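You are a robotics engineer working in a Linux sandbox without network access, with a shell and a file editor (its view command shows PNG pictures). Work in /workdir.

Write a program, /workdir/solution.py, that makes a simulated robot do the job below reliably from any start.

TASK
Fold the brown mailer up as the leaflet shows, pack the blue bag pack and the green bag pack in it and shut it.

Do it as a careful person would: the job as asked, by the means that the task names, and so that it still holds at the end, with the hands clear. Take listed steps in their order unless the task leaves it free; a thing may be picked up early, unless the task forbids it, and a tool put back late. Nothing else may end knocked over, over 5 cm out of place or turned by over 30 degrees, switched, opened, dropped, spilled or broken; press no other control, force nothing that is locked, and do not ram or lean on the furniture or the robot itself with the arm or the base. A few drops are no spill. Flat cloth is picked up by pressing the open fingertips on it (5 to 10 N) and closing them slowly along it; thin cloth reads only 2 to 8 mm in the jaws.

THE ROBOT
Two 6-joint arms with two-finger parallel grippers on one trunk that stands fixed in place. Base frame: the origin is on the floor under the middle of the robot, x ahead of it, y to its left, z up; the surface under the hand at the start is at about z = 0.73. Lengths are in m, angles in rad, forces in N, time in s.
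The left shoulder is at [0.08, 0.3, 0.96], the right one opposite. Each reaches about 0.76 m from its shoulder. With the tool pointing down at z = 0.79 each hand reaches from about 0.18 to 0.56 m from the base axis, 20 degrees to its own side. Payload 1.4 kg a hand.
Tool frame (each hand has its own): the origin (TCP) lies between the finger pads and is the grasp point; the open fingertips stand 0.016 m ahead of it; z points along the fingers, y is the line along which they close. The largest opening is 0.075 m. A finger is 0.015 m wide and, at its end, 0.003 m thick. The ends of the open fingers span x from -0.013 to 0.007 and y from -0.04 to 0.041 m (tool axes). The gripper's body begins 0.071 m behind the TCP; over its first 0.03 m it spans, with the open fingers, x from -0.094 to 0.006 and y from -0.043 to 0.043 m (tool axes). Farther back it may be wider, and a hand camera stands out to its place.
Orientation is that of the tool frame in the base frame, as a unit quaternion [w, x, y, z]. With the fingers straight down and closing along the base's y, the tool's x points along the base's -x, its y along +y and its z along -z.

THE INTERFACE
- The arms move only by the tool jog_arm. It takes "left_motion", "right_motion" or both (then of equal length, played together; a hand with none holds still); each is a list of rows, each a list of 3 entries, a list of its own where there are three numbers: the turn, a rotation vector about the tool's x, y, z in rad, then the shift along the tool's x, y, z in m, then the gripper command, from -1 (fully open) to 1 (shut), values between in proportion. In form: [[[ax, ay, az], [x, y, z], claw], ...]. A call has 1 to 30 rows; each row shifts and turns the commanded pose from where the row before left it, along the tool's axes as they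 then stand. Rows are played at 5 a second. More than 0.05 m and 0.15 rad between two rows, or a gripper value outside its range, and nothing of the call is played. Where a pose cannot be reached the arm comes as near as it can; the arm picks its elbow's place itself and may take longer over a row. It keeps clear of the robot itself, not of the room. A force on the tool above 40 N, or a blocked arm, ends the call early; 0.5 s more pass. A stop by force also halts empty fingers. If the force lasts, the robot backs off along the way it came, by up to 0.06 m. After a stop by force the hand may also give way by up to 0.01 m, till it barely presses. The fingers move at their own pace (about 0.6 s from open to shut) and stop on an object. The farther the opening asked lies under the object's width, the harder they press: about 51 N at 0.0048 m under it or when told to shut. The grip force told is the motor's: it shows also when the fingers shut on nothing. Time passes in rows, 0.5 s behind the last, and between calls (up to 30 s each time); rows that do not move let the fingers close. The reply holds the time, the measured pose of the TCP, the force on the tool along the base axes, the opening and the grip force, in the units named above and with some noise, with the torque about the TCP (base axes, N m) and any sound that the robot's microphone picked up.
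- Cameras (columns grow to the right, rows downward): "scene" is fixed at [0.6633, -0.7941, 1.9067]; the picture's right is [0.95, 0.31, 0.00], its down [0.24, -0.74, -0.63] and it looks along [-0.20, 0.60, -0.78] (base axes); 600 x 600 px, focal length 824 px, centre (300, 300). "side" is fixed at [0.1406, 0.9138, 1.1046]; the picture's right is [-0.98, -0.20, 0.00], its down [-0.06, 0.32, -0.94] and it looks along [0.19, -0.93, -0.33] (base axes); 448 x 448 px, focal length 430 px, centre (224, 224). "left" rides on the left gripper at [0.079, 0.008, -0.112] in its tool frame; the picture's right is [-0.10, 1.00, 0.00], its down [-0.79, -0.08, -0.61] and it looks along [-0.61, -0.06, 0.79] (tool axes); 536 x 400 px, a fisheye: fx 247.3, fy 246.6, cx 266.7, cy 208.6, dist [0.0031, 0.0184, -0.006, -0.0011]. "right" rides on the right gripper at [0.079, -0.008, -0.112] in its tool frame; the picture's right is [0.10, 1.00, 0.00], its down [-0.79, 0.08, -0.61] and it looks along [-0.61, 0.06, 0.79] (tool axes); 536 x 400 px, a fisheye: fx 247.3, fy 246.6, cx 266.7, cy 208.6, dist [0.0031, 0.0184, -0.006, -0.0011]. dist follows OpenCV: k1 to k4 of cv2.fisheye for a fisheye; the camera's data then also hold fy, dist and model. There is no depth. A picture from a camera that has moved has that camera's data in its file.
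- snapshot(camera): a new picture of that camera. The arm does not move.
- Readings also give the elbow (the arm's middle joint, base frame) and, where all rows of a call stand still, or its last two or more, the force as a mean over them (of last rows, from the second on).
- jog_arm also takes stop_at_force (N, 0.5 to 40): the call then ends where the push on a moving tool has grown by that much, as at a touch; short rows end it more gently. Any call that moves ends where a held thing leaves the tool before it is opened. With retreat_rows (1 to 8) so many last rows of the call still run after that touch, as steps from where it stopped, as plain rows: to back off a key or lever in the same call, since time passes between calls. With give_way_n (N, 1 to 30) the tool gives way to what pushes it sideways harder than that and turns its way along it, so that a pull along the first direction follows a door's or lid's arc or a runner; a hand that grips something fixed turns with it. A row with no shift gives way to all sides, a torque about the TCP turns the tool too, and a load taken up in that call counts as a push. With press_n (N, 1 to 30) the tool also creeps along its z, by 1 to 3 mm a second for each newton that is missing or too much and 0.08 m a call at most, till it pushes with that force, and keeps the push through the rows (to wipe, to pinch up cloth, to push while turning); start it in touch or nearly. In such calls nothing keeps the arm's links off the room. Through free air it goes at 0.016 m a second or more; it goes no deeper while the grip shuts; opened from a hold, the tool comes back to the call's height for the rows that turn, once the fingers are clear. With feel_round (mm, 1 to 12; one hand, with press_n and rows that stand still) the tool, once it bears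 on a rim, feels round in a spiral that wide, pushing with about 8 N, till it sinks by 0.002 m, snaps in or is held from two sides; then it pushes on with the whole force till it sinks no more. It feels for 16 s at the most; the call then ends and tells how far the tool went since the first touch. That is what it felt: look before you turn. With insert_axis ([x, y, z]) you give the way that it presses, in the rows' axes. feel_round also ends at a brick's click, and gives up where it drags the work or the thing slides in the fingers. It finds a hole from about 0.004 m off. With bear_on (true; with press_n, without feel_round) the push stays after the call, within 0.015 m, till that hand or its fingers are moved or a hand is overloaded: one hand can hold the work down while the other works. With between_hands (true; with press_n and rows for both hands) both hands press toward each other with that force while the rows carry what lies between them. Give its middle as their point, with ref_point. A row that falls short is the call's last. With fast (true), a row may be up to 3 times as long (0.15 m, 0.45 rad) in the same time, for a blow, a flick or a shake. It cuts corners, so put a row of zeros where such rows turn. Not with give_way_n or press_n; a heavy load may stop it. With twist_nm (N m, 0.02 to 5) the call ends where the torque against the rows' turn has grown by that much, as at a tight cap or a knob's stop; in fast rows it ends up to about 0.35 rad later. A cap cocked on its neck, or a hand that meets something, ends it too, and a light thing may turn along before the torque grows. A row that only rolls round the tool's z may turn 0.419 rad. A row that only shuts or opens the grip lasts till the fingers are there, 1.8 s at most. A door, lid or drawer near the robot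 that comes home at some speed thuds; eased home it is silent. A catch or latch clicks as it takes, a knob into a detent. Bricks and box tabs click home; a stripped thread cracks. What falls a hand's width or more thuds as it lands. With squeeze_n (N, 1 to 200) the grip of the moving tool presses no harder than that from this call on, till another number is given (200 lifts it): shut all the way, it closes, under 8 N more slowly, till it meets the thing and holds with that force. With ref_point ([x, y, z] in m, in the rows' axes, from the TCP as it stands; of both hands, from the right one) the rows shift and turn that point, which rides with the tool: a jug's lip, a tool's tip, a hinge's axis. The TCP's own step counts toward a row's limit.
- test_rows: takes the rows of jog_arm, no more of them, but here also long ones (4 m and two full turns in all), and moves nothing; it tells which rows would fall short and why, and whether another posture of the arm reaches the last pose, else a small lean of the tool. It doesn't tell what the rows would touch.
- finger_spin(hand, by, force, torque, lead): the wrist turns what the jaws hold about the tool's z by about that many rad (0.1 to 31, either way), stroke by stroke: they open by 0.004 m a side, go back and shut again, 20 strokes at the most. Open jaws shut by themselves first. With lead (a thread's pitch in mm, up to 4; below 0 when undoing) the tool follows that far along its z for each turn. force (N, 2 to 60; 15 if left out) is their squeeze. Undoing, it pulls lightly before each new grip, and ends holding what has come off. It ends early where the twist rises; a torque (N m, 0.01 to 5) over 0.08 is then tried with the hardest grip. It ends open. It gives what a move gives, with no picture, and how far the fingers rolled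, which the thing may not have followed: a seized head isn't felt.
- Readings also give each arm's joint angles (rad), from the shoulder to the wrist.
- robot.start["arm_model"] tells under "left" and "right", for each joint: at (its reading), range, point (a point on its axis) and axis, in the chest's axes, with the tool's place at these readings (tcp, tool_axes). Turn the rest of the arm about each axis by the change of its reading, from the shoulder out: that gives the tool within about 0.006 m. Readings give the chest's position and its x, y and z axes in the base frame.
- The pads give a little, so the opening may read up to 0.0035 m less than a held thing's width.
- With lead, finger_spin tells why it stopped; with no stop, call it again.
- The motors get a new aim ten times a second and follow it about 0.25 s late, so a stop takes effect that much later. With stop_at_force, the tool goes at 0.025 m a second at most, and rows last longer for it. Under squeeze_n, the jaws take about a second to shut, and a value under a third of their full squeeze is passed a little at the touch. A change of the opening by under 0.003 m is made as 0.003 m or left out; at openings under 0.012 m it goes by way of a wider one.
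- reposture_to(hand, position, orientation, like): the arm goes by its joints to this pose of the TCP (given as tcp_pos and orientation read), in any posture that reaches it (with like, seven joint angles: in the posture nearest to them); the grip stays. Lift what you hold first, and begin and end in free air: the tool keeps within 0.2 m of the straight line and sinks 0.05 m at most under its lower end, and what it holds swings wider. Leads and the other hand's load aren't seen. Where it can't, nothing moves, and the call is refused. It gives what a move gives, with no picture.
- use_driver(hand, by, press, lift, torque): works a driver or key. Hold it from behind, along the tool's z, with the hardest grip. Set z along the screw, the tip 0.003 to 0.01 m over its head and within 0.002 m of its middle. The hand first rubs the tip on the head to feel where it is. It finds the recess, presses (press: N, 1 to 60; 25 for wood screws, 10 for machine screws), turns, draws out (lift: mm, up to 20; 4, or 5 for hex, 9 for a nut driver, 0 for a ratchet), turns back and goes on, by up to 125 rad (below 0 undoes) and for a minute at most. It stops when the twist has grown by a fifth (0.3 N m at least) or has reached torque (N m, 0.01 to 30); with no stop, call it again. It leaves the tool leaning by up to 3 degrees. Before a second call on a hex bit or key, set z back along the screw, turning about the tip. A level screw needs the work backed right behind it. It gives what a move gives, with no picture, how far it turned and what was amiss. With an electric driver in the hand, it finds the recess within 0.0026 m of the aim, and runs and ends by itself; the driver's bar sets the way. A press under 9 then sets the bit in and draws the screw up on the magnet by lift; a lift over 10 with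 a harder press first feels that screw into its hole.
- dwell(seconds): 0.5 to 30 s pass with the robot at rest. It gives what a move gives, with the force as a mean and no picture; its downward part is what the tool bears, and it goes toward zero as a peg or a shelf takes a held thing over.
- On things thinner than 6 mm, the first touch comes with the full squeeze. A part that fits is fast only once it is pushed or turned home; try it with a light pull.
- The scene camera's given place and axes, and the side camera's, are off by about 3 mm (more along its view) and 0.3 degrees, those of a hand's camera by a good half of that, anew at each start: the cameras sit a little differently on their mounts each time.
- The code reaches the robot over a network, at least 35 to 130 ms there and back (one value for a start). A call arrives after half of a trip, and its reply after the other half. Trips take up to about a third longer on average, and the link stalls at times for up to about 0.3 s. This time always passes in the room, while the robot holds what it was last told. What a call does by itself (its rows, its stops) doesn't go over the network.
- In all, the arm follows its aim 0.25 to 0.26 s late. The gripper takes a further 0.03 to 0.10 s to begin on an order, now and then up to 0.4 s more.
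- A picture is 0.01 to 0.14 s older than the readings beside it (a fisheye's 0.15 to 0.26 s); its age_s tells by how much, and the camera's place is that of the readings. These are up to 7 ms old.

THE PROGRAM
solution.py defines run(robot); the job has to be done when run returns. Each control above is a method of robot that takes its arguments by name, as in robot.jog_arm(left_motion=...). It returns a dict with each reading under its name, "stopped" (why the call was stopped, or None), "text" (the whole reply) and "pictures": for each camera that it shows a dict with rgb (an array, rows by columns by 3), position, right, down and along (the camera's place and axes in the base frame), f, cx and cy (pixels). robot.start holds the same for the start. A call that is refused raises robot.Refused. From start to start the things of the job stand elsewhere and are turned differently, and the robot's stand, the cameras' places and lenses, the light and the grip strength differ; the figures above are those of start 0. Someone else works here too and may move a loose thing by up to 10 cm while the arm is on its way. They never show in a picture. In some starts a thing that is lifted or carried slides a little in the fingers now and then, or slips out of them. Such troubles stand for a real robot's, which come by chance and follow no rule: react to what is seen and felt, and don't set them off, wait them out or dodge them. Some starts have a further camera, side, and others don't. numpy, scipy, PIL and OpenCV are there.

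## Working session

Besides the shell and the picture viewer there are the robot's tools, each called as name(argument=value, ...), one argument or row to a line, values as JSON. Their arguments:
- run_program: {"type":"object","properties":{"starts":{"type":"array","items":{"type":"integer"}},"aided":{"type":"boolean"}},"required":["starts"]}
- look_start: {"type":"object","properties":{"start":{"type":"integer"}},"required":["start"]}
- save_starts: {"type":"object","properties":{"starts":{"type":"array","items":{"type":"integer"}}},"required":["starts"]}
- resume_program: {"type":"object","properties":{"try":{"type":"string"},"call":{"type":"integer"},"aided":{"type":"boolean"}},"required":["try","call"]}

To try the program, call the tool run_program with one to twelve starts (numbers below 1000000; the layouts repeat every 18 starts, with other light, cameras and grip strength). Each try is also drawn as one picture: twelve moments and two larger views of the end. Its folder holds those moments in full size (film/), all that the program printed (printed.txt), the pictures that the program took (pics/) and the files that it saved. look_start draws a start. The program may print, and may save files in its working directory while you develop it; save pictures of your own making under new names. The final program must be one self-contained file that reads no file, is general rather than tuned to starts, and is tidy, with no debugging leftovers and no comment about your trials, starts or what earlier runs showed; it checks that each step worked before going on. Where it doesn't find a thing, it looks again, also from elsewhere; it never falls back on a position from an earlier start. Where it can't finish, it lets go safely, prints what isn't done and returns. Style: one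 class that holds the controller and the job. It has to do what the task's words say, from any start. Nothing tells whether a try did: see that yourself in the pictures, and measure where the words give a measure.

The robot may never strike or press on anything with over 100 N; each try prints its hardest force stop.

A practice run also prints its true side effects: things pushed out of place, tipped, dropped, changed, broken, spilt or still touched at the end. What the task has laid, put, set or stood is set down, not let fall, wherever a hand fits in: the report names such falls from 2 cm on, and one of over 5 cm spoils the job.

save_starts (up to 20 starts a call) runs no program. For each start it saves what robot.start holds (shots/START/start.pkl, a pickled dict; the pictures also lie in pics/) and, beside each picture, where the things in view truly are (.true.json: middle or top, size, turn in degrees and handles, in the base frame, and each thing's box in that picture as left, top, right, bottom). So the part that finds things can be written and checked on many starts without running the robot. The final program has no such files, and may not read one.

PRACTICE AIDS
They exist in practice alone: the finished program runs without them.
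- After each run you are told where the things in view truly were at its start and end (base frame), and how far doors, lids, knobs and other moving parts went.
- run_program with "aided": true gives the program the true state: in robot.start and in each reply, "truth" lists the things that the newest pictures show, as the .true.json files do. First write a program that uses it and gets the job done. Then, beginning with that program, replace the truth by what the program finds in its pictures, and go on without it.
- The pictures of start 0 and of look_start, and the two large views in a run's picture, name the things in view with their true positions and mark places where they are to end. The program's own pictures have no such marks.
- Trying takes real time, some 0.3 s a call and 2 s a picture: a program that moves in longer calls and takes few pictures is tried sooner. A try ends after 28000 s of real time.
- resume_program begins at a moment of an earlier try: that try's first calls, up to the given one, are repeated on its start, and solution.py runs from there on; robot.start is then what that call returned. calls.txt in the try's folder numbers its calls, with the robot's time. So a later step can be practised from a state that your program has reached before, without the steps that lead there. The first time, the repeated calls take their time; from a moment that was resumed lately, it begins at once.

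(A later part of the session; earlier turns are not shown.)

```bash
cd /workdir && cat src/0_head.py src/1_arm.py
```

```text
"""Fold the brown mailer, pack the two bag packs in it and shut it.

The job is described in millimetres and degrees in the mailer's own frame: the origin lies
on the table under the middle of the base, X points to the lid, Y to the left of it, Z up.
The arms are described in metres and radians in the robot's base frame.
"""
from types import SimpleNamespace

import cv2
import numpy as np

LEFT, RIGHT = 1, -1
NAME = {LEFT: 'left', RIGHT: 'right'}
DEG = np.pi / 180
TABLE = 0.730
DOWN = np.diag([-1.0, 1.0, -1.0])

# Arm: the six moving joints, their stiffness, and the lag that friction and sag give them.
JOINTS = [0, 1, 3, 4, 5, 6]
STIFFNESS = np.array([80, 80, 80, 10, 10, 10.0])
FRICTION = np.array([0.43, 1.5, 1.0, 0.7, 0.72, 0.85]) * DEG
SAG = np.array([0, -0.3, 0, 0, 0, 0]) * DEG
MID_POSTURE = np.array([0.5, 0.8, 1.3, 0.7, 1.6, 0])

# Errors of an arm, as expected value and spread: joint offsets (6), shift and tilt of the
# shoulder (3 + 3), shift and tilt of the camera (3 + 3), backlash (6), joint scale (6).
ERROR_MEAN = np.r_[np.array([0, 1.1, 0, 0, 0, 0]) * DEG, -0.003, 0, 0, 0, -DEG, 0, np.zeros(6),
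                   np.array([0.2, 0.1, 0.1, 0.2, 0.2, 0.15]) * DEG, 0, 0.005, 0.001, -0.004, -0.004, -0.002]
ERROR_SPREAD = np.r_[np.array([0.6, 0.6, 0.7, 3.5, 1.2, 3]) * DEG, 0.02, 0.008, 0.005, np.array([0.3, 0.3, 0.5]) * DEG,
                     0.0014, 0.0014, 0.0025, [0.25 * DEG] * 3, [0.06 * DEG] * 3, [0.12 * DEG] * 3, [0.003] * 6]


def rot(vector):
    return cv2.Rodrigues(np.array(vector, float))[0]


def rotvec(R):
    v = np.array([R[2, 1] - R[1, 2], R[0, 2] - R[2, 0], R[1, 0] - R[0, 1]]) / 2
    sine, cosine = np.linalg.norm(v), (np.trace(R) - 1) / 2
    if sine < 1e-6:
        return v if cosine > 0 else cv2.Rodrigues(R)[0].ravel()
    return v * np.arctan2(sine, cosine) / sine


def quaternion_matrix(q):
    q = np.array(q, float) / np.linalg.norm(q)
    K = np.cross(np.eye(3), q[1:])
    return np.eye(3) + 2 * q[0] * K + 2 * K @ K


def spin(degrees):
    return rot([0, 0, degrees * DEG])


def wrap(degrees):
    return (degrees + 180) % 360 - 180


def attitude(heel, roll=0, pitch=0):
    """A hand that points down, its heel toward the given azimuth, then rolled and pitched."""
    return spin(heel) @ rot([roll * DEG, 0, 0]) @ rot([0, pitch * DEG, 0]) @ DOWN


def fingertip(side=0, width=0):
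    """The end of one finger (side +-1) or the point between both, in the tool's frame."""
    return np.array([0.5, side * (width / 2 + 1), 16.0])


def panel_table():
    """name: (parent, point on the crease, axis of the fold, outline when flat)."""
    table = {
        'base': (None, None, None, [(-54, -93), (54, -93), (54, 93), (-54, 93)]),
        'front': ('base', (-54, 0), (0, 1), [(-113, -90), (-54, -90), (-54, 90), (-113, 90)]),
        'back': ('base', (54, 0), (0, -1), [(54, -90), (113, -90), (113, 90), (54, 90)]),
        'lid': ('back', (113, 0), (0, -1), [(113, -82), (217.4, -82), (217.4, 82), (113, 82)]),
        'tuck': ('lid', (217.4, 0), (0, -1), [(217.4, -78), (253, -78), (265, -73), (269.5, -62),
                                              (269.5, 62), (265, 73), (253, 78), (217.4, 78)])}
    ear = [(57, 90), (111, 90), (110, 116), (95, 140), (60, 140), (57.5, 137)]
    wing = [(113.5, 82), (210.5, 82), (192, 132.5), (158, 132.5), (142, 122), (129, 110), (120, 98)]
    for side in (LEFT, RIGHT):
        for name, parent, crease, outline in (
                ('front ear', 'front', 90, [(-x, y) for x, y in ear[::-1]]),
                ('back ear', 'back', 90, ear),
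                ('outer', 'base', 93, [(-55.5, 93), (55.5, 93), (55.5, 152.5), (-55.5, 152.5)]),
                ('top', ('outer', side), 152.5, [(-51.5, 152.5), (51.5, 152.5), (51.5, 159), (-51.5, 159)]),
                ('inner', ('top', side), 159, [(-51.5, 159), (51.5, 159), (49, 217), (-49, 217)]),
                ('wing', 'lid', 82, wing)):
            table[name, side] = (parent, (0, side * crease), (side, 0),
                                 [(x, side * y) for x, y in outline[::side]])
    return table


def rim_points(outline, step=6):
    """Points along an outline, corners included, and the outward normal at each."""
    points, normals = [], []
    corners = np.c_[outline, np.zeros(len(outline))]
    for a, b in zip(corners, np.roll(corners, -1, 0)):
        count = int(np.linalg.norm(b - a) / step) + 1
        points += [a + (b - a) * i / count for i in range(count)]
        normals += [np.cross(b - a, [0, 0, 1]) / np.linalg.norm(b - a) * (i > 0) for i in range(count)]
    return np.array(points), np.array(normals)


def panel_poses(angles):
    """Turn and shift that take each panel from the flat blank to its folded place."""
    poses = {'base': (np.eye(3), np.array([0, 0, 1.5]))}
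    for name, (parent, crease, axis, _) in list(PANELS.items())[1:]:
        (R, t), fold, crease = poses[parent], rot(np.r_[axis, 0] * angles[name] * DEG), np.r_[crease, 0]
        poses[name] = R @ fold, R @ (crease - fold @ crease) + t
    return poses


def flat_shape(points, margin=0):
    """Which points (X, Y) lie on the flat blank, grown by a margin."""
    image = np.zeros((700, 700), np.uint8)
    for *_, outline in PANELS.values():
        cv2.fillPoly(image, [np.round(np.add(outline, 350)).astype(np.int32)], 1)
    image = cv2.morphologyEx(image, cv2.MORPH_CLOSE, np.ones((5, 5)))
    depth = cv2.distanceTransform(image, cv2.DIST_L2, 5) - cv2.distanceTransform(1 - image, cv2.DIST_L2, 5)
    index = np.clip(np.round(points[..., :2] + 350), 0, 699).astype(int)
    return depth[index[..., 1], index[..., 0]] > -margin


def project(view, points):
    """Pixels of points given in mm in the base frame, with z counted from the table."""
    x, y, z = np.moveaxis((points - view.origin) @ view.axes, -1, 0)
    lens = view.lens
    if lens.get('model') == 'fisheye':
        radius = np.hypot(x, y) + 1e-9
        angle = np.minimum(np.arctan2(radius, z), 1.6)
        scale = angle * np.polyval([*lens['dist'][::-1], 1], angle ** 2) / radius
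    else:
        scale = 1 / np.maximum(z, 1)
    return np.stack([lens['cx'] + lens['f'] * x * scale, lens['cy'] + lens.get('fy', lens['f']) * y * scale], -1)


def sample(image, pixels):
    """The image at pixels (rows x columns x 2), NaN outside it."""
    return cv2.remap(image, pixels.astype(np.float32), None, cv2.INTER_LINEAR, borderValue=(np.nan,) * 4)


def plan_grid(step, near, far, left, height=0):
    x, y = np.meshgrid(np.arange(near, far, step), np.arange(-left, left + 1, step), indexing='ij')
    return np.stack([x, y, np.full(x.shape, height)], -1).astype(float)


def jacobian(function, x, steps):
    """The value, and its change for one step of each variable."""
    value = function(x)
    return value, np.array([(function(x + step * 0.01) - value) * 100 for step in np.diag(steps)]).T


PANELS = panel_table()
RIMS = {name: rim_points(panel[3]) for name, panel in PANELS.items()}
PACK_TINT = {'blue': np.array([-0.5, 0, 0.5]), 'green': np.array([-1, 2, -1]) / 3}
BLANK_MIDDLE = np.array([55.0, 0, 0])
SURVEY_TURNS = [(0, 0, -10), (-65, -30, -10), (75, 30, -10), (75, -30, 0), (30, 0, -40), (-50, 40, -30), (-85, 0, -30)]


class Trouble(Exception):
    """A step did not go as planned."""


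class MailerJob:
    def __init__(self, robot):
        self.robot = robot
        self.reading = robot.start
        self.links, self.command, self.width, self.target, self.aim = {}, {}, {}, {}, {}
        self.heading, self.load, self.error, self.sightings = {}, {}, {}, {}
        for hand, name in NAME.items():
            self.links[hand] = self.measure_links(robot.start['arm_model'][name])
            self.error[hand] = ERROR_MEAN.copy()
            self.sightings[hand] = []
            self.width[hand] = 75.0
            self.rest_here(hand)
        self.sounds, self.packs = [], {}
        self.place = np.zeros(3)
        self.mirror, self.holder = 1, None
        self.angle = dict.fromkeys(PANELS, 0.0)

    # ------------------------------------------------------------------ kinematics

    def measure_links(self, model):
        chest = np.array([0, 0, 0.96])
        axes = np.array(model['axis'])[JOINTS]
        links = dict(at=np.array(model['at'])[JOINTS], range=np.array(model['range'])[JOINTS],
                     points=np.array(model['point'])[JOINTS] + chest,
                     axes=axes / np.linalg.norm(axes, axis=1)[:, None],
                     tcp=np.array(model['tcp']) + chest, tool=rot(rotvec(np.array(model['tool_axes']).T)))
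        posture = np.array([0, 0.5, 1.5, 1.0, np.pi / 2, 0])
        p, R, points, axes = self.chain(links, posture)
        along = np.linalg.lstsq(np.c_[axes[4], -axes[5]], points[5] - points[4], rcond=None)[0][0]
        wrist = points[4] + axes[4] * along
        plane = np.r_[points[1:4], [wrist]] @ [1, 0, 1j] - points[0, 0]
        links.update(posture=posture, wrist=R.T @ (wrist - p), shoulder=plane[0], bones=np.diff(plane),
                     pitch=np.arctan2(R[0, 2], -R[2, 2]),
                     signs=np.sign([axes[0, 2], *-axes[1:4, 1], axes[4, 0], -axes[5, 2]]))
        return links

    @staticmethod
    def chain(links, q):
        """The tool's nominal pose, and a point on each joint's axis with its direction."""
        R, t, points, axes = np.eye(3), np.zeros(3), [], []
        for point, axis, turn in zip(links['points'], links['axes'], q - links['at']):
            points.append(R @ point + t)
            axes.append(R @ axis)
            step = rot(axis * turn)
            R, t = R @ step, t + R @ (point - step @ point)
        return R @ links['tcp'] + t, R @ links['tool'], np.array(points), np.array(axes)

    @staticmethod
    def unchain(links, p, R):
        """Joint angles for a nominal pose, elbow up; too far a pose overstretches the elbow."""
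        wrist = p + R @ links['wrist']
        out = wrist[:2] - links['points'][0, :2]
        azimuth = np.arctan2(out[1], out[0])
        M = rot([0, 0, -azimuth]) @ R
        roll, pitch = np.arcsin(np.clip(M[1, 2], -1, 1)), np.arctan2(M[0, 2], -M[2, 2])
        twist = attitude(0, roll / DEG).T @ rot([0, pitch, 0]) @ M
        pitch -= links['pitch']
        upper, fore, offset = links['bones']
        span = complex(np.hypot(*out), wrist[2]) - links['shoulder'] - offset * np.exp(1j * pitch)
        a, b = abs(upper), abs(fore)
        cosine = max((abs(span) ** 2 - a * a - b * b) / (2 * a * b), -1)
        elbow = np.arccos(cosine) if cosine < 1 else -np.sqrt(2 * cosine - 2)
        lift = np.angle(span) + np.arctan2(b * np.sin(elbow), a + b * np.cos(elbow))
        first, second = lift - np.angle(upper), lift - elbow - np.angle(fore)
        turns = [azimuth, first, second - first, pitch - second, roll, np.arctan2(twist[1, 0], twist[0, 0])]
        return links['posture'] + links['signs'] * turns

    def true_pose(self, hand, angles, error=None):
        e = self.error[hand] if error is None else error
        links = self.links[hand]
        p, R = self.chain(links, angles + e[:6] + e[24:] * (angles - MID_POSTURE))[:2]
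        tilt, root = rot(e[9:12]), links['points'][0]
        return tilt @ (p - root) + root + e[6:9], tilt @ R

    def angles_for(self, hand, p, R):
        e, links = self.error[hand], self.links[hand]
        tilt, root = rot(e[9:12]), links['points'][0]
        q = self.unchain(links, tilt.T @ (p - root - e[6:9]) + root, tilt.T @ R)
        return (q - e[:6] + e[24:] * MID_POSTURE) / (1 + e[24:])

    def slack(self, hand, angles):
        """How far the nearest joint is from its end stop."""
        low, high = self.links[hand]['range'].T
        return min((angles - low).min(), (high - angles).min())

    def balls(self, hand, angles, width):
        """Spheres (x, y, z above the table, radius; mm) that cover the hand and the arm."""
        p, R, points, _ = self.chain(self.links[hand], angles)
        finger = np.array([(0, 1, 12, 6), (-5, 2, 3, 11), (-10, 3, -8, 16), (-18, 5, -22, 23),
                           (-45, 7, -35, 21), (-15, 9, -47, 22), (-78, 9, -46, 21)]) + [0, width / 2, 0, 0]
        half = np.vstack([finger, [(-18, 22, -72, 26), (-70, 22, -72, 26)]])
        tool = np.vstack([half, half * [1, -1, 1, 1], [(-44, 0, z, 31) for z in (-110, -145, -180)],
                          [(20, 0, -120, 10), (50, 0, -120, 10), (83, 8 * hand, -119, 18)]])
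        wrist = R @ [-44, 0, -167]
        shoulder, elbow, pitch, roll = (points[1:5] - p) * 1000
        motor = (roll - wrist) / np.linalg.norm(roll - wrist)
        limbs = [(wrist + 35 * motor, wrist + 72 * motor, 2, 38), (pitch, wrist + 45 * motor, 2, 40),
                 (elbow, pitch, 7, 38), (shoulder, elbow, 7, 42)]
        balls = np.vstack([np.c_[tool[:, :3] @ R.T, tool[:, 3]]] +
                          [np.c_[np.linspace(a, b, count), [radius] * count] for a, b, count, radius in limbs])
        p_true, R_true = self.true_pose(hand, angles)
        balls[:, :3] = balls[:, :3] @ R @ R_true.T + (p_true - [0, 0, TABLE]) * 1000
        return balls

    def posture(self, hand, leg):
        return self.angles_for(hand, leg['p'] - leg['R'] @ leg['by'], leg['R'])

    def ease(self, hand, leg):
        """How comfortably the arm reaches a leg's end, clear of its stand: above 0.2 is good."""
        angles = self.posture(hand, leg)
        x, y, z, radius = self.balls(hand, angles, leg['width'] or 0)[:-7].T
        stand = np.linalg.norm(np.clip([x - 166, np.abs(y) - 430, np.abs(z - 90) - 35], 0, None), axis=0) - radius
        return min(self.slack(hand, angles), angles[2] - 0.25, stand.min() / 100)

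    def read_joints(self, hand):
        return np.array(self.reading[NAME[hand] + '_joint angles'])[JOINTS]

    def read_pose(self, hand):
        return (np.array(self.reading[NAME[hand] + '_tcp_pos']),
                quaternion_matrix(self.reading[NAME[hand] + '_orientation']))

    def read_width(self, hand):
        return self.reading[NAME[hand] + '_grip_width'] * 1000

    def sensed_pose(self, hand, q=None, lag=None, error=None):
        """Where the tool truly is, from the motors' angles and the way they are pulled."""
        if q is None:
            q = self.read_joints(hand)
            lag = self.target[hand] - q
        e = self.error[hand] if error is None else error
        return self.true_pose(hand, q - e[18:24] * np.tanh(lag / (0.6 * FRICTION)), e)

    # ---------------------------------------------------------------------- motion

    def rest_here(self, hand):
        """The robot has taken the measured pose as its command."""
        self.command[hand] = self.read_pose(hand)
        self.target[hand] = self.read_joints(hand)
        self.aim[hand] = self.read_joints(hand)
        self.heading[hand] = np.zeros(6)
        self.load[hand] = np.zeros(6)

    def frame(self, place=None):
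        """Axes and origin of the mailer's frame; mirrored work has its Y reversed."""
        x, y, turn = self.place if place is None else place
        return spin(turn) * [1, self.mirror, 1], np.array([x / 1000, y / 1000, TABLE])

    def leg(self, point, turn, width=None, by=fingertip(), push=(0, 0, 0), at=None,
            pace=20, rows=None, place=None):
        """One straight move of the tool point `by` to `point`, pushing with `push` through `at`."""
        axes, origin = self.frame(place)
        flip = np.array([1, self.mirror, 1])
        R = axes @ (attitude(*turn) if len(np.shape(turn)) == 1 else turn) * flip
        by = by * flip / 1000
        p = axes @ point / 1000 + origin
        force = axes @ push
        lever = R @ by + (0 if at is None else axes @ np.subtract(at, point) / 1000)
        return dict(p=p, R=R, width=width, by=by, load=np.r_[force, np.cross(lever, force)],
                    pace=pace / 1000, rows=rows)

    def route(self, hand, legs):
        """Joint angles, opening and load for each row along the legs."""
        angles, width, load = self.aim[hand], self.width[hand], self.load[hand]
        steps = []
        for leg in legs:
            p0, R0 = self.true_pose(hand, angles)
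            by, turn = leg['by'], rotvec(R0.T @ leg['R'])
            shift = leg['p'] - p0 - R0 @ by
            width = width if leg['width'] is None else leg['width']
            first, last = angles, self.posture(hand, leg)
            rows = leg['rows'] or int(max(np.linalg.norm(shift) / leg['pace'],
                                          np.abs(last - first).max() / (5 * leg['pace']))) + 1
            for t in np.arange(1, rows + 1) / rows:
                if leg.get('swing'):
                    angles = first + (last - first) * t
                else:
                    R = R0 @ rot(turn * t)
                    angles = self.angles_for(hand, p0 + R0 @ by + shift * t - R @ by, R)
                steps.append((angles, width, load + (leg['load'] - load) * t))
            load = leg['load']
        return steps

    def go(self, legs, rest=0, **options):
        """Play the legs of one hand or both, allowing for the joints' friction and give."""
        routes = {hand: self.route(hand, way if isinstance(way, list) else [way]) for hand, way in legs.items()}
        count = max(map(len, routes.values())) + rest
        if any(self.slack(hand, step[0]) < -0.05 for hand in routes for step in routes[hand]):
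            self.out_of_reach(routes)
        rows = {hand: [] for hand in routes}
        for i in range(count):
            poses = {hand: self.lead(hand, *steps[min(i, len(steps) - 1)]) for hand, steps in routes.items()}
            parts = 1 + int(max(max(np.linalg.norm(p - self.command[hand][0]) / 0.048,
                                    np.linalg.norm(rotvec(self.command[hand][1].T @ R)) / 0.145)
                                for hand, (p, R) in poses.items()))
            for left in range(parts, 0, -1):
                for hand, (p, R) in poses.items():
                    p0, R0 = self.command[hand]
                    shift, turn = (p - p0) / left, rotvec(R0.T @ R) / left
                    rows[hand].append([turn.tolist(), (R0.T @ shift).tolist(), 1 - self.width[hand] / 37.5])
                    self.command[hand] = (p0 + shift, R0 @ rot(turn))
        for i in range(0, len(rows[hand]), 30):
            self.send({hand: rows[hand][i:i + 30] for hand in rows}, options)

    def out_of_reach(self, routes):
        raise Trouble('a pose is out of reach')

    def lead(self, hand, angles, width, load):
        """The pose to command so that the arm comes to `angles` and bears `load` there."""
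        links = self.links[hand]
        self.heading[hand] = np.clip(self.heading[hand] + (angles - self.aim[hand]) / (0.15 * DEG), -1, 1)
        p, _, points, axes = self.chain(links, angles)
        torque = np.cross(axes, p - points) @ load[:3] + axes @ load[3:]
        target = angles + self.heading[hand] * (FRICTION + self.error[hand][18:24]) + SAG + torque / STIFFNESS
        self.target[hand] = np.clip(target, links['range'][:, 0] + 0.01, links['range'][:, 1] - 0.01)
        self.aim[hand], self.width[hand], self.load[hand] = angles, float(width), load
        return self.chain(links, self.target[hand])[:2]

    def send(self, rows, options):
        reply = self.robot.jog_arm(**{NAME[hand] + '_motion': rows[hand] for hand in rows}, **options)
        self.take(reply)
        short = [key for key in reply if 'out of reach' in key]
        if reply['stopped'] or short:
            for hand in rows:
                self.rest_here(hand)
            raise Trouble(reply['stopped'] or short[0])

    def take(self, reply):
        self.reading = reply
        self.sounds += [str(value) for key, value in reply.items() if 'sound' in key or 'hear' in key]

    def wait(self, seconds):
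        self.take(self.robot.dwell(seconds=seconds))

    def where(self, hand, by=fingertip()):
        """A tool point's place in the mailer's frame."""
        axes, origin = self.frame()
        p, R = self.sensed_pose(hand)
        return axes.T @ (p + R @ (by * [1, self.mirror, 1]) / 1000 - origin) * 1000

    def spot(self, point, turn, width=None, **more):
        """A leg to a place given in the base frame, in mm, with z counted from the table."""
        mirror, self.mirror = self.mirror, 1
        leg = self.leg(point, turn, width, place=(0, 0, 0), **more)
        self.mirror = mirror
        return leg

    def free(self, point, turn, width=None, **more):
        """Such a leg through free air, made joint by joint."""
        return dict(self.spot(point, turn, width, pace=35, **more), swing=True)

    def aside(self, hand, width=None):
        return self.free((300, hand * 400, 190), (0,), width)

    def park(self, *hands):
        self.go({hand: self.aside(hand) for hand in hands})
```

```bash
cd /workdir && cat src/2_sight.py src/3_survey.py
```

```text
    # ----------------------------------------------------------------------- sight

    def picture(self, camera):
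        """A picture with its camera's pose, its colours as shares of brightness, and what blocks it."""
        lens = self.robot.snapshot(camera=camera)['pictures'][camera]
        rgb = cv2.GaussianBlur(lens['rgb'].astype(np.float32), (0, 0), 0.7)
        total = rgb.sum(2) + 40
        view = SimpleNamespace(lens=lens, light=total / 3, tint=rgb / total[..., None],
                               warmth=(rgb[..., 0] - rgb[..., 2]) / total,
                               origin=(np.array(lens['position']) - [0, 0, TABLE]) * 1000,
                               axes=np.array([lens['right'], lens['down'], lens['along']]).T)
        for hand, name in NAME.items():
            if name == camera:
                p, R = self.read_pose(hand)
                q = self.read_joints(hand)
                view.arm = hand, q, self.target[hand] - q, R.T @ (lens['position'] - p), R.T @ view.axes
                view.origin, view.axes = self.camera_pose(*view.arm)
        balls = np.vstack([self.balls(hand, self.read_joints(hand), self.read_width(hand)) for hand in NAME])
        view.balls = balls[np.linalg.norm(balls[:, :3] - view.origin, axis=1) > balls[:, 3] + 5]
        return view

    def camera_pose(self, hand, q, lag, offset, axes, error=None):
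        e = self.error[hand] if error is None else error
        p, R = self.sensed_pose(hand, q, lag, e)
        return (p + R @ (offset + axes @ e[12:15]) - [0, 0, TABLE]) * 1000, R @ axes @ rot(e[15:18])

    @staticmethod
    def blocked(origin, balls, points):
        """Which points the arms or the robot's stand hide from a camera at `origin`."""
        rays = points - origin
        length = np.linalg.norm(rays, axis=-1, keepdims=True)
        along = np.clip(rays / length @ (balls[:, :3] - origin).T, 0, None)
        hidden = (((balls[:, :3] - origin) ** 2).sum(1) - along ** 2 < (balls[:, 3] + 3) ** 2).any(-1)
        for height in (50, 90, 130):
            level = origin + rays * np.clip((height - origin[2]) / np.minimum(rays[..., 2:], -1), 0, 1)
            hidden |= (level[..., 0] < 175) & (np.abs(level[..., 1]) < 440)
        return hidden

    def plan_view(self, view, grid, image):
        """An image's values at the points of a grid, less their median; NaN where they are hidden."""
        pixels = project(view, grid)
        values = sample(image, pixels)
        hidden = self.blocked(view.origin, view.balls, grid) | ~(sample(view.light, pixels) > 30)
        values[hidden] = np.nan
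        return values if hidden.all() else values - np.nanmedian(values, axis=(0, 1))

    def card_map(self, view, grid):
        """+1 where a grid point shows brown card, -1 where it does not, 0 where it is not seen."""
        warmth = self.plan_view(view, grid, view.warmth)
        if np.isnan(warmth).all():
            return np.zeros(warmth.shape, np.float32)
        return np.nan_to_num(np.clip((warmth - np.nanpercentile(warmth, 25) - 0.075) / 0.025, -1, 1))

    @staticmethod
    def rims(place, angles):
        """Points along all panels' edges in the base frame, with their outward and face normals."""
        turn, parts = spin(place[2]), []
        for name, (R, t) in panel_poses(angles).items():
            points, outward = RIMS[name]
            R = turn @ R
            parts.append((points @ R.T + turn @ t + [*place[:2], 0], outward @ R.T, np.tile(R[:, 2], (len(points), 1))))
        return [np.vstack(part) for part in zip(*parts)]

    def find_edges(self, view, place, angles, reach):
        """Where the outline that the mailer should show against the table is really seen."""
        points, outward, face = self.rims(place, angles)
        eye = view.origin - points
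        shift = -1.5 * np.sign((eye * outward).sum(1) * (eye * face).sum(1))[:, None]
        middle, pixels = project(view, points), project(view, points + shift * face)
        along = project(view, points + np.cross(face, outward)) - middle
        normal = along[:, ::-1] * [1, -1] / (np.linalg.norm(along, axis=1, keepdims=True) + 1e-9)
        normal *= np.sign(((project(view, points + outward) - middle) * normal).sum(1, keepdims=True))
        cover = np.zeros(view.light.shape, np.float32)
        for polygon in np.split(middle, np.cumsum([len(rim[0]) for rim in RIMS.values()])[:-1]):
            cv2.fillPoly(cover, [np.clip(polygon * 8, -1e5, 1e5).astype(np.int32)], 1, shift=3)
        gap = np.maximum(3 * view.lens['f'] / np.linalg.norm(eye, axis=1), 2)[:, None, None] * [[1], [1.6], [2.2]]
        clear = (sample(cover, pixels[:, None] + normal[:, None] * gap) < 0.5).all(1)
        index = np.flatnonzero(clear & outward.any(1) & ~self.blocked(view.origin, view.balls, points))
        if not len(index):
            return index, shift[index], pixels[index], normal[index], np.zeros(0, bool)
        pixels, normal = pixels[index], normal[index]
        steps = np.arange(-reach - 1.5, reach + 1.6, 0.5)
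        lines = pixels[:, None] + normal[:, None] * steps[:, None]
        warmth, light = sample(view.warmth, lines), sample(view.light, lines)
        drop = np.nan_to_num(warmth[:, :-4] - warmth[:, 4:]) * (light[:, 4:] > 35)
        peak = drop[:, 1:-1].argmax(1) + 1
        before, top, after = (drop[np.arange(len(peak)), peak + i] for i in (-1, 0, 1))
        offset = steps[peak + 2] + np.clip((before - after) / np.minimum(before - 2 * top + after, -1e-6) / 4, -0.5, 0.5)
        return index, shift[index], pixels + normal * offset[:, None], normal, top > 0.03

    def fit_outline(self, scene, spread, reaches):
        """Fit the variables of `scene`, which gives views, place and angles, to the edges seen.

        Returns the variables, the share of the outline that agrees, and its length in points."""
        x = np.zeros(len(spread))
        for reach in reaches:
            views, place, angles = scene(x)
            edges = [self.find_edges(view, place, angles, reach) for view in views]
            strong = np.concatenate([edge[4] for edge in edges])

            def misses(x):
                views, place, angles = scene(x)
                points, _, face = self.rims(place, angles)
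                return np.concatenate([((project(view, points[index] + shift * face[index]) - seen) * normal).sum(1)
                                       for view, (index, shift, seen, normal, _) in zip(views, edges)])

            miss, slope = jacobian(misses, x, spread)
            prior, step = 1 + reach ** 2 / 10, np.zeros(len(x))
            for _ in range(4):
                weighted = slope.T * strong / (1 + ((miss + slope @ step) / max(0.6, reach / 5)) ** 2)
                step = -np.linalg.solve(weighted @ slope + prior * np.eye(len(x)), weighted @ miss + prior * x / spread)
            x = x + step * spread
        agree = strong & (np.abs(misses(x)) < 1.5)
        return x, agree.sum() / max(len(agree), 1), len(agree)

    def fit_place(self, views, place, reaches, loose=()):
        """Refine the mailer's place, and the angles of the `loose` panels."""
        def scene(x):
            return views, place + x[:3], {**self.angle, **{n: self.angle[n] + d for n, d in zip(loose, x[3:])}}

        x, share, count = self.fit_outline(scene, np.array([10, 10, 4] + [5] * len(loose), float), reaches)
        return (*scene(x)[1:], share, count)

    @staticmethod
    def search(grid, layers, turns):
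        """Best place and turn for square patterns on their maps, and its share of the top score."""
        size = len(layers[0][1])
        best = (-np.inf,)
        for turn in turns:
            matrix = cv2.getRotationMatrix2D((size // 2, size // 2), float(turn), 1)
            scores = sum(cv2.matchTemplate(np.float32(image), cv2.warpAffine(np.float32(pattern), matrix, (size, size)),
                                           cv2.TM_CCORR) for image, pattern in layers)
            _, score, _, (column, row) = cv2.minMaxLoc(scores)
            best = max(best, (score, *grid[row + size // 2, column + size // 2, :2], turn))
        return np.array(best[1:], float), best[0] / sum(np.abs(pattern).sum() for _, pattern in layers)

    def search_flat(self, views):
        """The place at which the flat blank best covers the card seen in the views."""
        grid, patch = plan_grid(6, -150, 1050, 600), plan_grid(6, -300, 301, 300)
        card = sum(self.card_map(view, grid) for view in views)
        return self.search(grid, [(card, flat_shape(patch) * 2.0 - flat_shape(patch, 30))], range(-180, 180, 4))[0]

    def search_pack(self, name, view, near=None):
        """A pack's place and how well it matches: a coloured band between two white ends."""
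        if near is None:
            step, grid, turns = 4, plan_grid(4, 80, 850, 680, 13), range(0, 180, 6)
        else:
            step, turns = 1.5, near[2] + np.arange(-20, 21, 2)
            grid = plan_grid(step, -130, 130, 130, 17) + [*near[:2], 0]
        strength = self.plan_view(view, grid, view.tint) @ PACK_TINT[name]
        colour = np.nan_to_num(np.clip((strength - 0.035) / 0.015, -1, 1))
        white = np.nan_to_num(np.clip(self.plan_view(view, grid, np.log(view.light)) / 0.3, -1, 1))
        x, y, _ = np.abs(np.moveaxis(plan_grid(step, -72, 73, 72), -1, 0))
        band, ring, ends = (x < 38) & (y < 27.5), (x < 46) & (y < 35), (x > 40) & (x < 56) & (y < 26)
        return self.search(grid, [(colour, band * 2.0 - ring), (white, ends * 0.7)], turns)

    def fit_camera(self, view, reaches):
        """The view as it must have been taken for the mailer to lie at its known place."""
        def scene(x):
            turn, moved = rot(x[3:] * DEG), SimpleNamespace(**vars(view))
            moved.origin, moved.axes = view.origin + x[:3], turn @ view.axes
            moved.balls = np.c_[(view.balls[:, :3] - view.origin) @ turn.T + moved.origin, view.balls[:, 3]]
            return [moved], self.place, self.angle

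        x, share, count = self.fit_outline(scene, np.array([15, 15, 10, 4, 4, 4.0]), reaches)
        return scene(x)[0][0], share, count

    # ---------------------------------------------------------------------- survey

    def find_room(self, view):
        """How far ahead the leaflet stands, from the brown drawings on it; sets the working depth."""
        grid = plan_grid(4, self.place[0], 1000, 400)
        on_blank = flat_shape((grid - [*self.place[:2], 0]) @ spin(self.place[2]), 25)
        brown = cv2.erode(np.uint8(self.card_map(view, grid) > 0.5), np.ones((3, 3))) & ~on_blank
        rows = np.flatnonzero(np.cumsum(brown.sum(1)) > 12)
        self.limit = grid[rows[0], 0, 0] - 20 if len(rows) else self.blank_middle()[0] + 260
        self.depth = float(np.interp(self.limit, (640, 690, 800, 840), (400, 435, 435, 465)))

    def blank_middle(self):
        return self.place[:2] + spin(self.place[2])[:2] @ BLANK_MIDDLE

    def find_blank(self):
        """Set the flat blank's place from new pictures; if it is hidden, move the arms and look again."""
        for y in (400, 520, 250, 400):
            views = [self.picture('scene')]
            place, _, share, count = self.fit_place(views, self.search_flat(views), (8, 5, 3, 2, 2))
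            self.report('blank', place, share, count)
            if share > 0.6 and count > 100:
                self.place = place
                return views
            self.go({hand: self.free((300, hand * y, 230), (0,)) for hand in NAME}, rest=2)
        raise Trouble('the flat mailer is not found')

    def calibrate(self, hand, turns):
        """Learn an arm's errors from pictures of the blank, taken with the hand in several attitudes."""
        x, y = self.blank_middle()
        x, y = np.clip(x - 20, 340, self.limit - 190), y + hand * 30
        azimuth = np.arctan2(y - hand * 300, x - 80) / DEG
        self.sightings[hand] = []
        for heel, roll, pitch in turns:
            legs = [self.free(np.array([x, y, 100]) - back * spin(azimuth)[:, 0],
                              (azimuth + hand * heel * share, hand * roll * share, pitch), 75)
                    for share in (1, 0.8, 0.6, 0.4) for back in (0, 40, 80, 120, 160)]
            self.go({hand: next((leg for leg in legs if self.ease(hand, leg) > 0.15), legs[-1])}, rest=4)
            view = self.picture(NAME[hand])
            seen, share, count = self.fit_camera(view, (30, 20, 12, 8, 5, 3, 2, 2) if len(self.sightings[hand]) < 2 else (12, 8, 5, 3, 2, 2))
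            self.report('camera', seen.origin - view.origin, rotvec(seen.axes @ view.axes.T) / DEG, share, count)
            if share > 0.6 and count > 60:
                self.sightings[hand].append((view.arm, seen.origin, seen.axes))
                self.refit_arm(hand)
        self.park(hand)
        return len(self.sightings[hand]) > 0.7 * len(turns)

    def refit_arm(self, hand):
        """Fit the arm's errors to its sightings; straight ahead of its shoulder it reads nearly true."""
        ahead = np.array([0.4, hand * 0.3, 0.85])
        q = self.unchain(self.links[hand], ahead, DOWN)

        def misses(error):
            parts = [(error - ERROR_MEAN) / ERROR_SPREAD, (self.true_pose(hand, q, error)[0] - ahead) / 0.004]
            for arm, origin, axes in self.sightings[hand]:
                p, R = self.camera_pose(*arm, error)
                parts += [(p - origin) / 0.7, rotvec(R @ axes.T) / (0.2 * DEG)]
            return np.concatenate(parts)

        for _ in range(2):
            miss, slope = jacobian(misses, self.error[hand], ERROR_SPREAD)
            self.error[hand] = self.error[hand] - ERROR_SPREAD * np.linalg.lstsq(slope, miss, rcond=None)[0]

    def calibrate_arms(self, turns):
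        """Calibrate both arms against the scene camera; repeat it if the blank was moved meanwhile."""
        for _ in range(3):
            before = self.place
            good = [self.calibrate(hand, turns) for hand in NAME]
            self.find_blank()
            if all(good) and np.abs(self.place - before).max() < 2:
                return
        raise Trouble('the hand cameras do not agree with the scene camera')

    def drag_blank(self, goal):
        """Press the blank with both hands and slide it toward `goal`."""
        grid = plan_grid(10, -110, 270, 210).reshape(-1, 3)
        grid = grid[flat_shape(grid, -22)]
        places = np.linspace(self.place, goal, 13)
        halfway = grid @ spin(places[6, 2]).T + [*places[6, :2], 0]
        middle = halfway.mean(0)
        hover, stroke = {}, {}
        for hand in NAME:
            point = grid[np.argmin(np.hypot(1.5 * (halfway[:, 0] - self.depth - 10), halfway[:, 1] - middle[1] - hand * 170))]
            path = [spin(place[2]) @ point + [*place[:2], 3] for place in places]
            turn, press = (-hand * 65, 0, -25), np.array([0, 0, -8.0])
            hover[hand] = self.free(path[0] + [0, 0, 40], turn, 0)
            stroke[hand] = ([self.spot(path[0], turn, rows=5), self.spot(path[0], turn, push=press, rows=3)] +
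                            [self.spot(b, turn, push=press + 4.5 * (b - a) / (np.linalg.norm(b - a) + 0.3), rows=1)
                             for a, b in zip(path, path[1:])] +
                            [self.spot(path[-1], turn, push=press, rows=2), self.spot(path[-1], turn, rows=2),
                             self.spot(path[-1] + [0, 0, 40], turn, rows=3), self.aside(hand)])
        self.go(hover)
        self.go(stroke)

    def align_blank(self):
        """Bring the blank before the robot, its lid ahead and to one side."""
        side = LEFT if wrap(self.place[2]) > 0 else RIGHT
        goal = np.array([self.depth, -side * 40, side * 62])
        outline = np.vstack([points for points, _ in RIMS.values()])
        for _ in range(16):
            turn = wrap(goal[2] - self.place[2])
            if abs(turn) < 5 and np.abs(goal - self.place)[:2].max() < 18:
                self.mirror = side
                return
            heading = self.place[2] + np.clip(turn, -35, 35)
            shift = goal[:2] + spin(goal[2])[:2] @ BLANK_MIDDLE - self.blank_middle()
            x, y = self.blank_middle() + np.clip(shift, -70, 70) - spin(heading)[:2] @ BLANK_MIDDLE
            x = min(x, max(self.limit, self.depth + 225) - (outline @ spin(heading)[0]).max())
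            self.drag_blank((x, y, heading))
            self.find_blank()
        raise Trouble('the mailer cannot be brought before the robot')

    # ----------------------------------------------------------------------- packs

    def find_pack(self, name, hand):
        """Search the table for a pack, first on one hand's side, and return its place."""
        for side, x, y in ((hand, 420, 350), (hand, 290, 400), (hand, 450, 170), (-hand, 420, 350), (-hand, 290, 400)):
            self.go({side: self.free((x, side * y, 200), (0, 0, -8), 75), -side: self.aside(-side)}, rest=3)
            for camera in (NAME[side], 'scene'):
                place, score = self.search_pack(name, self.picture(camera))
                self.report('pack', name, place, score)
                if score > 0.62:
                    return place
        raise Trouble(f'the {name} pack is not found')

    def pack_grasp(self, hand, place):
        """The easiest attitude in which the jaws lie across a pack, and how easy it is."""
        return max((min(self.ease(hand, self.spot((*place[:2], z), (heel, 0, pitch), 75)) for z in (4, 70)) - abs(pitch) / 200,
                    (wrap(heel), 0, pitch)) for heel in (place[2], place[2] + 180) for pitch in (-20, -30))

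    def grip_pack(self, name, hand, place):
        """Look at a pack from above it and close the jaws on it."""
        for _ in range(5):
            ease, turn = self.pack_grasp(hand, place)
            if ease < 0.1:
                self.draw_pack_in(hand, place)
                place = self.find_pack(name, hand)
                continue
            self.go({hand: self.free((*place[:2], 70), turn, 75)}, rest=4)
            seen, score = self.search_pack(name, self.picture(NAME[hand]), place)
            self.report('near', name, seen, score)
            if score < 0.58:
                place = self.find_pack(name, hand)
                continue
            moved, place = np.hypot(*(seen - place)[:2]) > 20, seen
            if moved:
                continue
            turn = (turn[0] + wrap(2 * (place[2] - turn[0])) / 2, *turn[1:])
            point = np.r_[place[:2], 0]
            self.go({hand: [self.spot(point + [0, 0, 35], turn), self.spot(point + [0, 0, 5], turn, pace=7)]}, rest=1)
            self.go({hand: self.spot(point + [0, 0, 5], turn, 0, rows=7)}, squeeze_n=10)
            self.trace('gripped', hand)
            if 45 < self.read_width(hand) < 60:
                return point, turn
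            self.go({hand: [self.spot(point + [0, 0, 5], turn, 75, rows=4), self.spot(point + [0, 0, 70], turn)]})
        raise Trouble(f'the {name} pack cannot be gripped')

    def draw_pack_in(self, hand, place):
        """Slide a pack that lies too far for a grip toward the shoulder, with the fingertips on it."""
        heel = np.arctan2(place[1] - hand * 300, place[0] - 80) / DEG
        turn, top, pull = (heel, 0, -40), np.r_[place[:2], 17], -spin(heel)[:, 0]
        self.go({hand: self.free(top + [0, 0, 40], turn, 0)})
        self.go({hand: [self.spot(top, turn, pace=7), self.spot(top, turn, push=(0, 0, -5), rows=3),
                        self.spot(top + 70 * pull, turn, push=2 * pull - [0, 0, 5], pace=10),
                        self.spot(top + 70 * pull + [0, 0, 60], turn)]})

    def move_pack_aside(self, name, hand):
        """Lay a pack well to the side, where the folding does not reach it."""
        place = self.find_pack(name, hand)
        hand = LEFT if place[1] > 0 else RIGHT
        goal = np.array([self.depth - 25, hand * 470, 0])
        if any(np.hypot(*(goal - other)[:2]) < 130 for other in self.packs.values()):
            goal += [120, -hand * 40, 0]
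        for _ in range(3):
            if abs(place[1]) > 400 and place[0] < goal[0] + 60:
                self.packs[name] = place
                return
            point, turn = self.grip_pack(name, hand, place)
            final = (0, 0, turn[2])
            self.go({hand: [self.spot(point + [0, 0, 15], turn, push=(0, 0, 0.5)), self.spot(goal + [0, 0, 15], final, push=(0, 0, 0.5)),
                            self.spot(goal + [0, 0, 4], final, pace=7)]}, rest=1)
            self.trace('aside', hand)
            self.go({hand: [self.spot(goal + [0, 0, 4], final, 75, rows=4), self.spot(goal + [0, 0, 70], final)]},
                    rest=3, squeeze_n=200)
            place, score = self.search_pack(name, self.picture(NAME[hand]), goal * [1, 1, 0])
            self.report('laid', name, place, score)
            if score < 0.58:
                place = self.find_pack(name, hand)
        raise Trouble(f'the {name} pack cannot be moved aside')

    def prepare(self):
        self.park(LEFT, RIGHT)
        self.find_room(self.find_blank()[0])
        self.calibrate_arms(SURVEY_TURNS[:3])
        self.move_pack_aside('blue', LEFT)
        self.move_pack_aside('green', RIGHT)
        self.park(LEFT, RIGHT)
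        self.find_blank()
        self.align_blank()
        self.calibrate_arms(SURVEY_TURNS)
```

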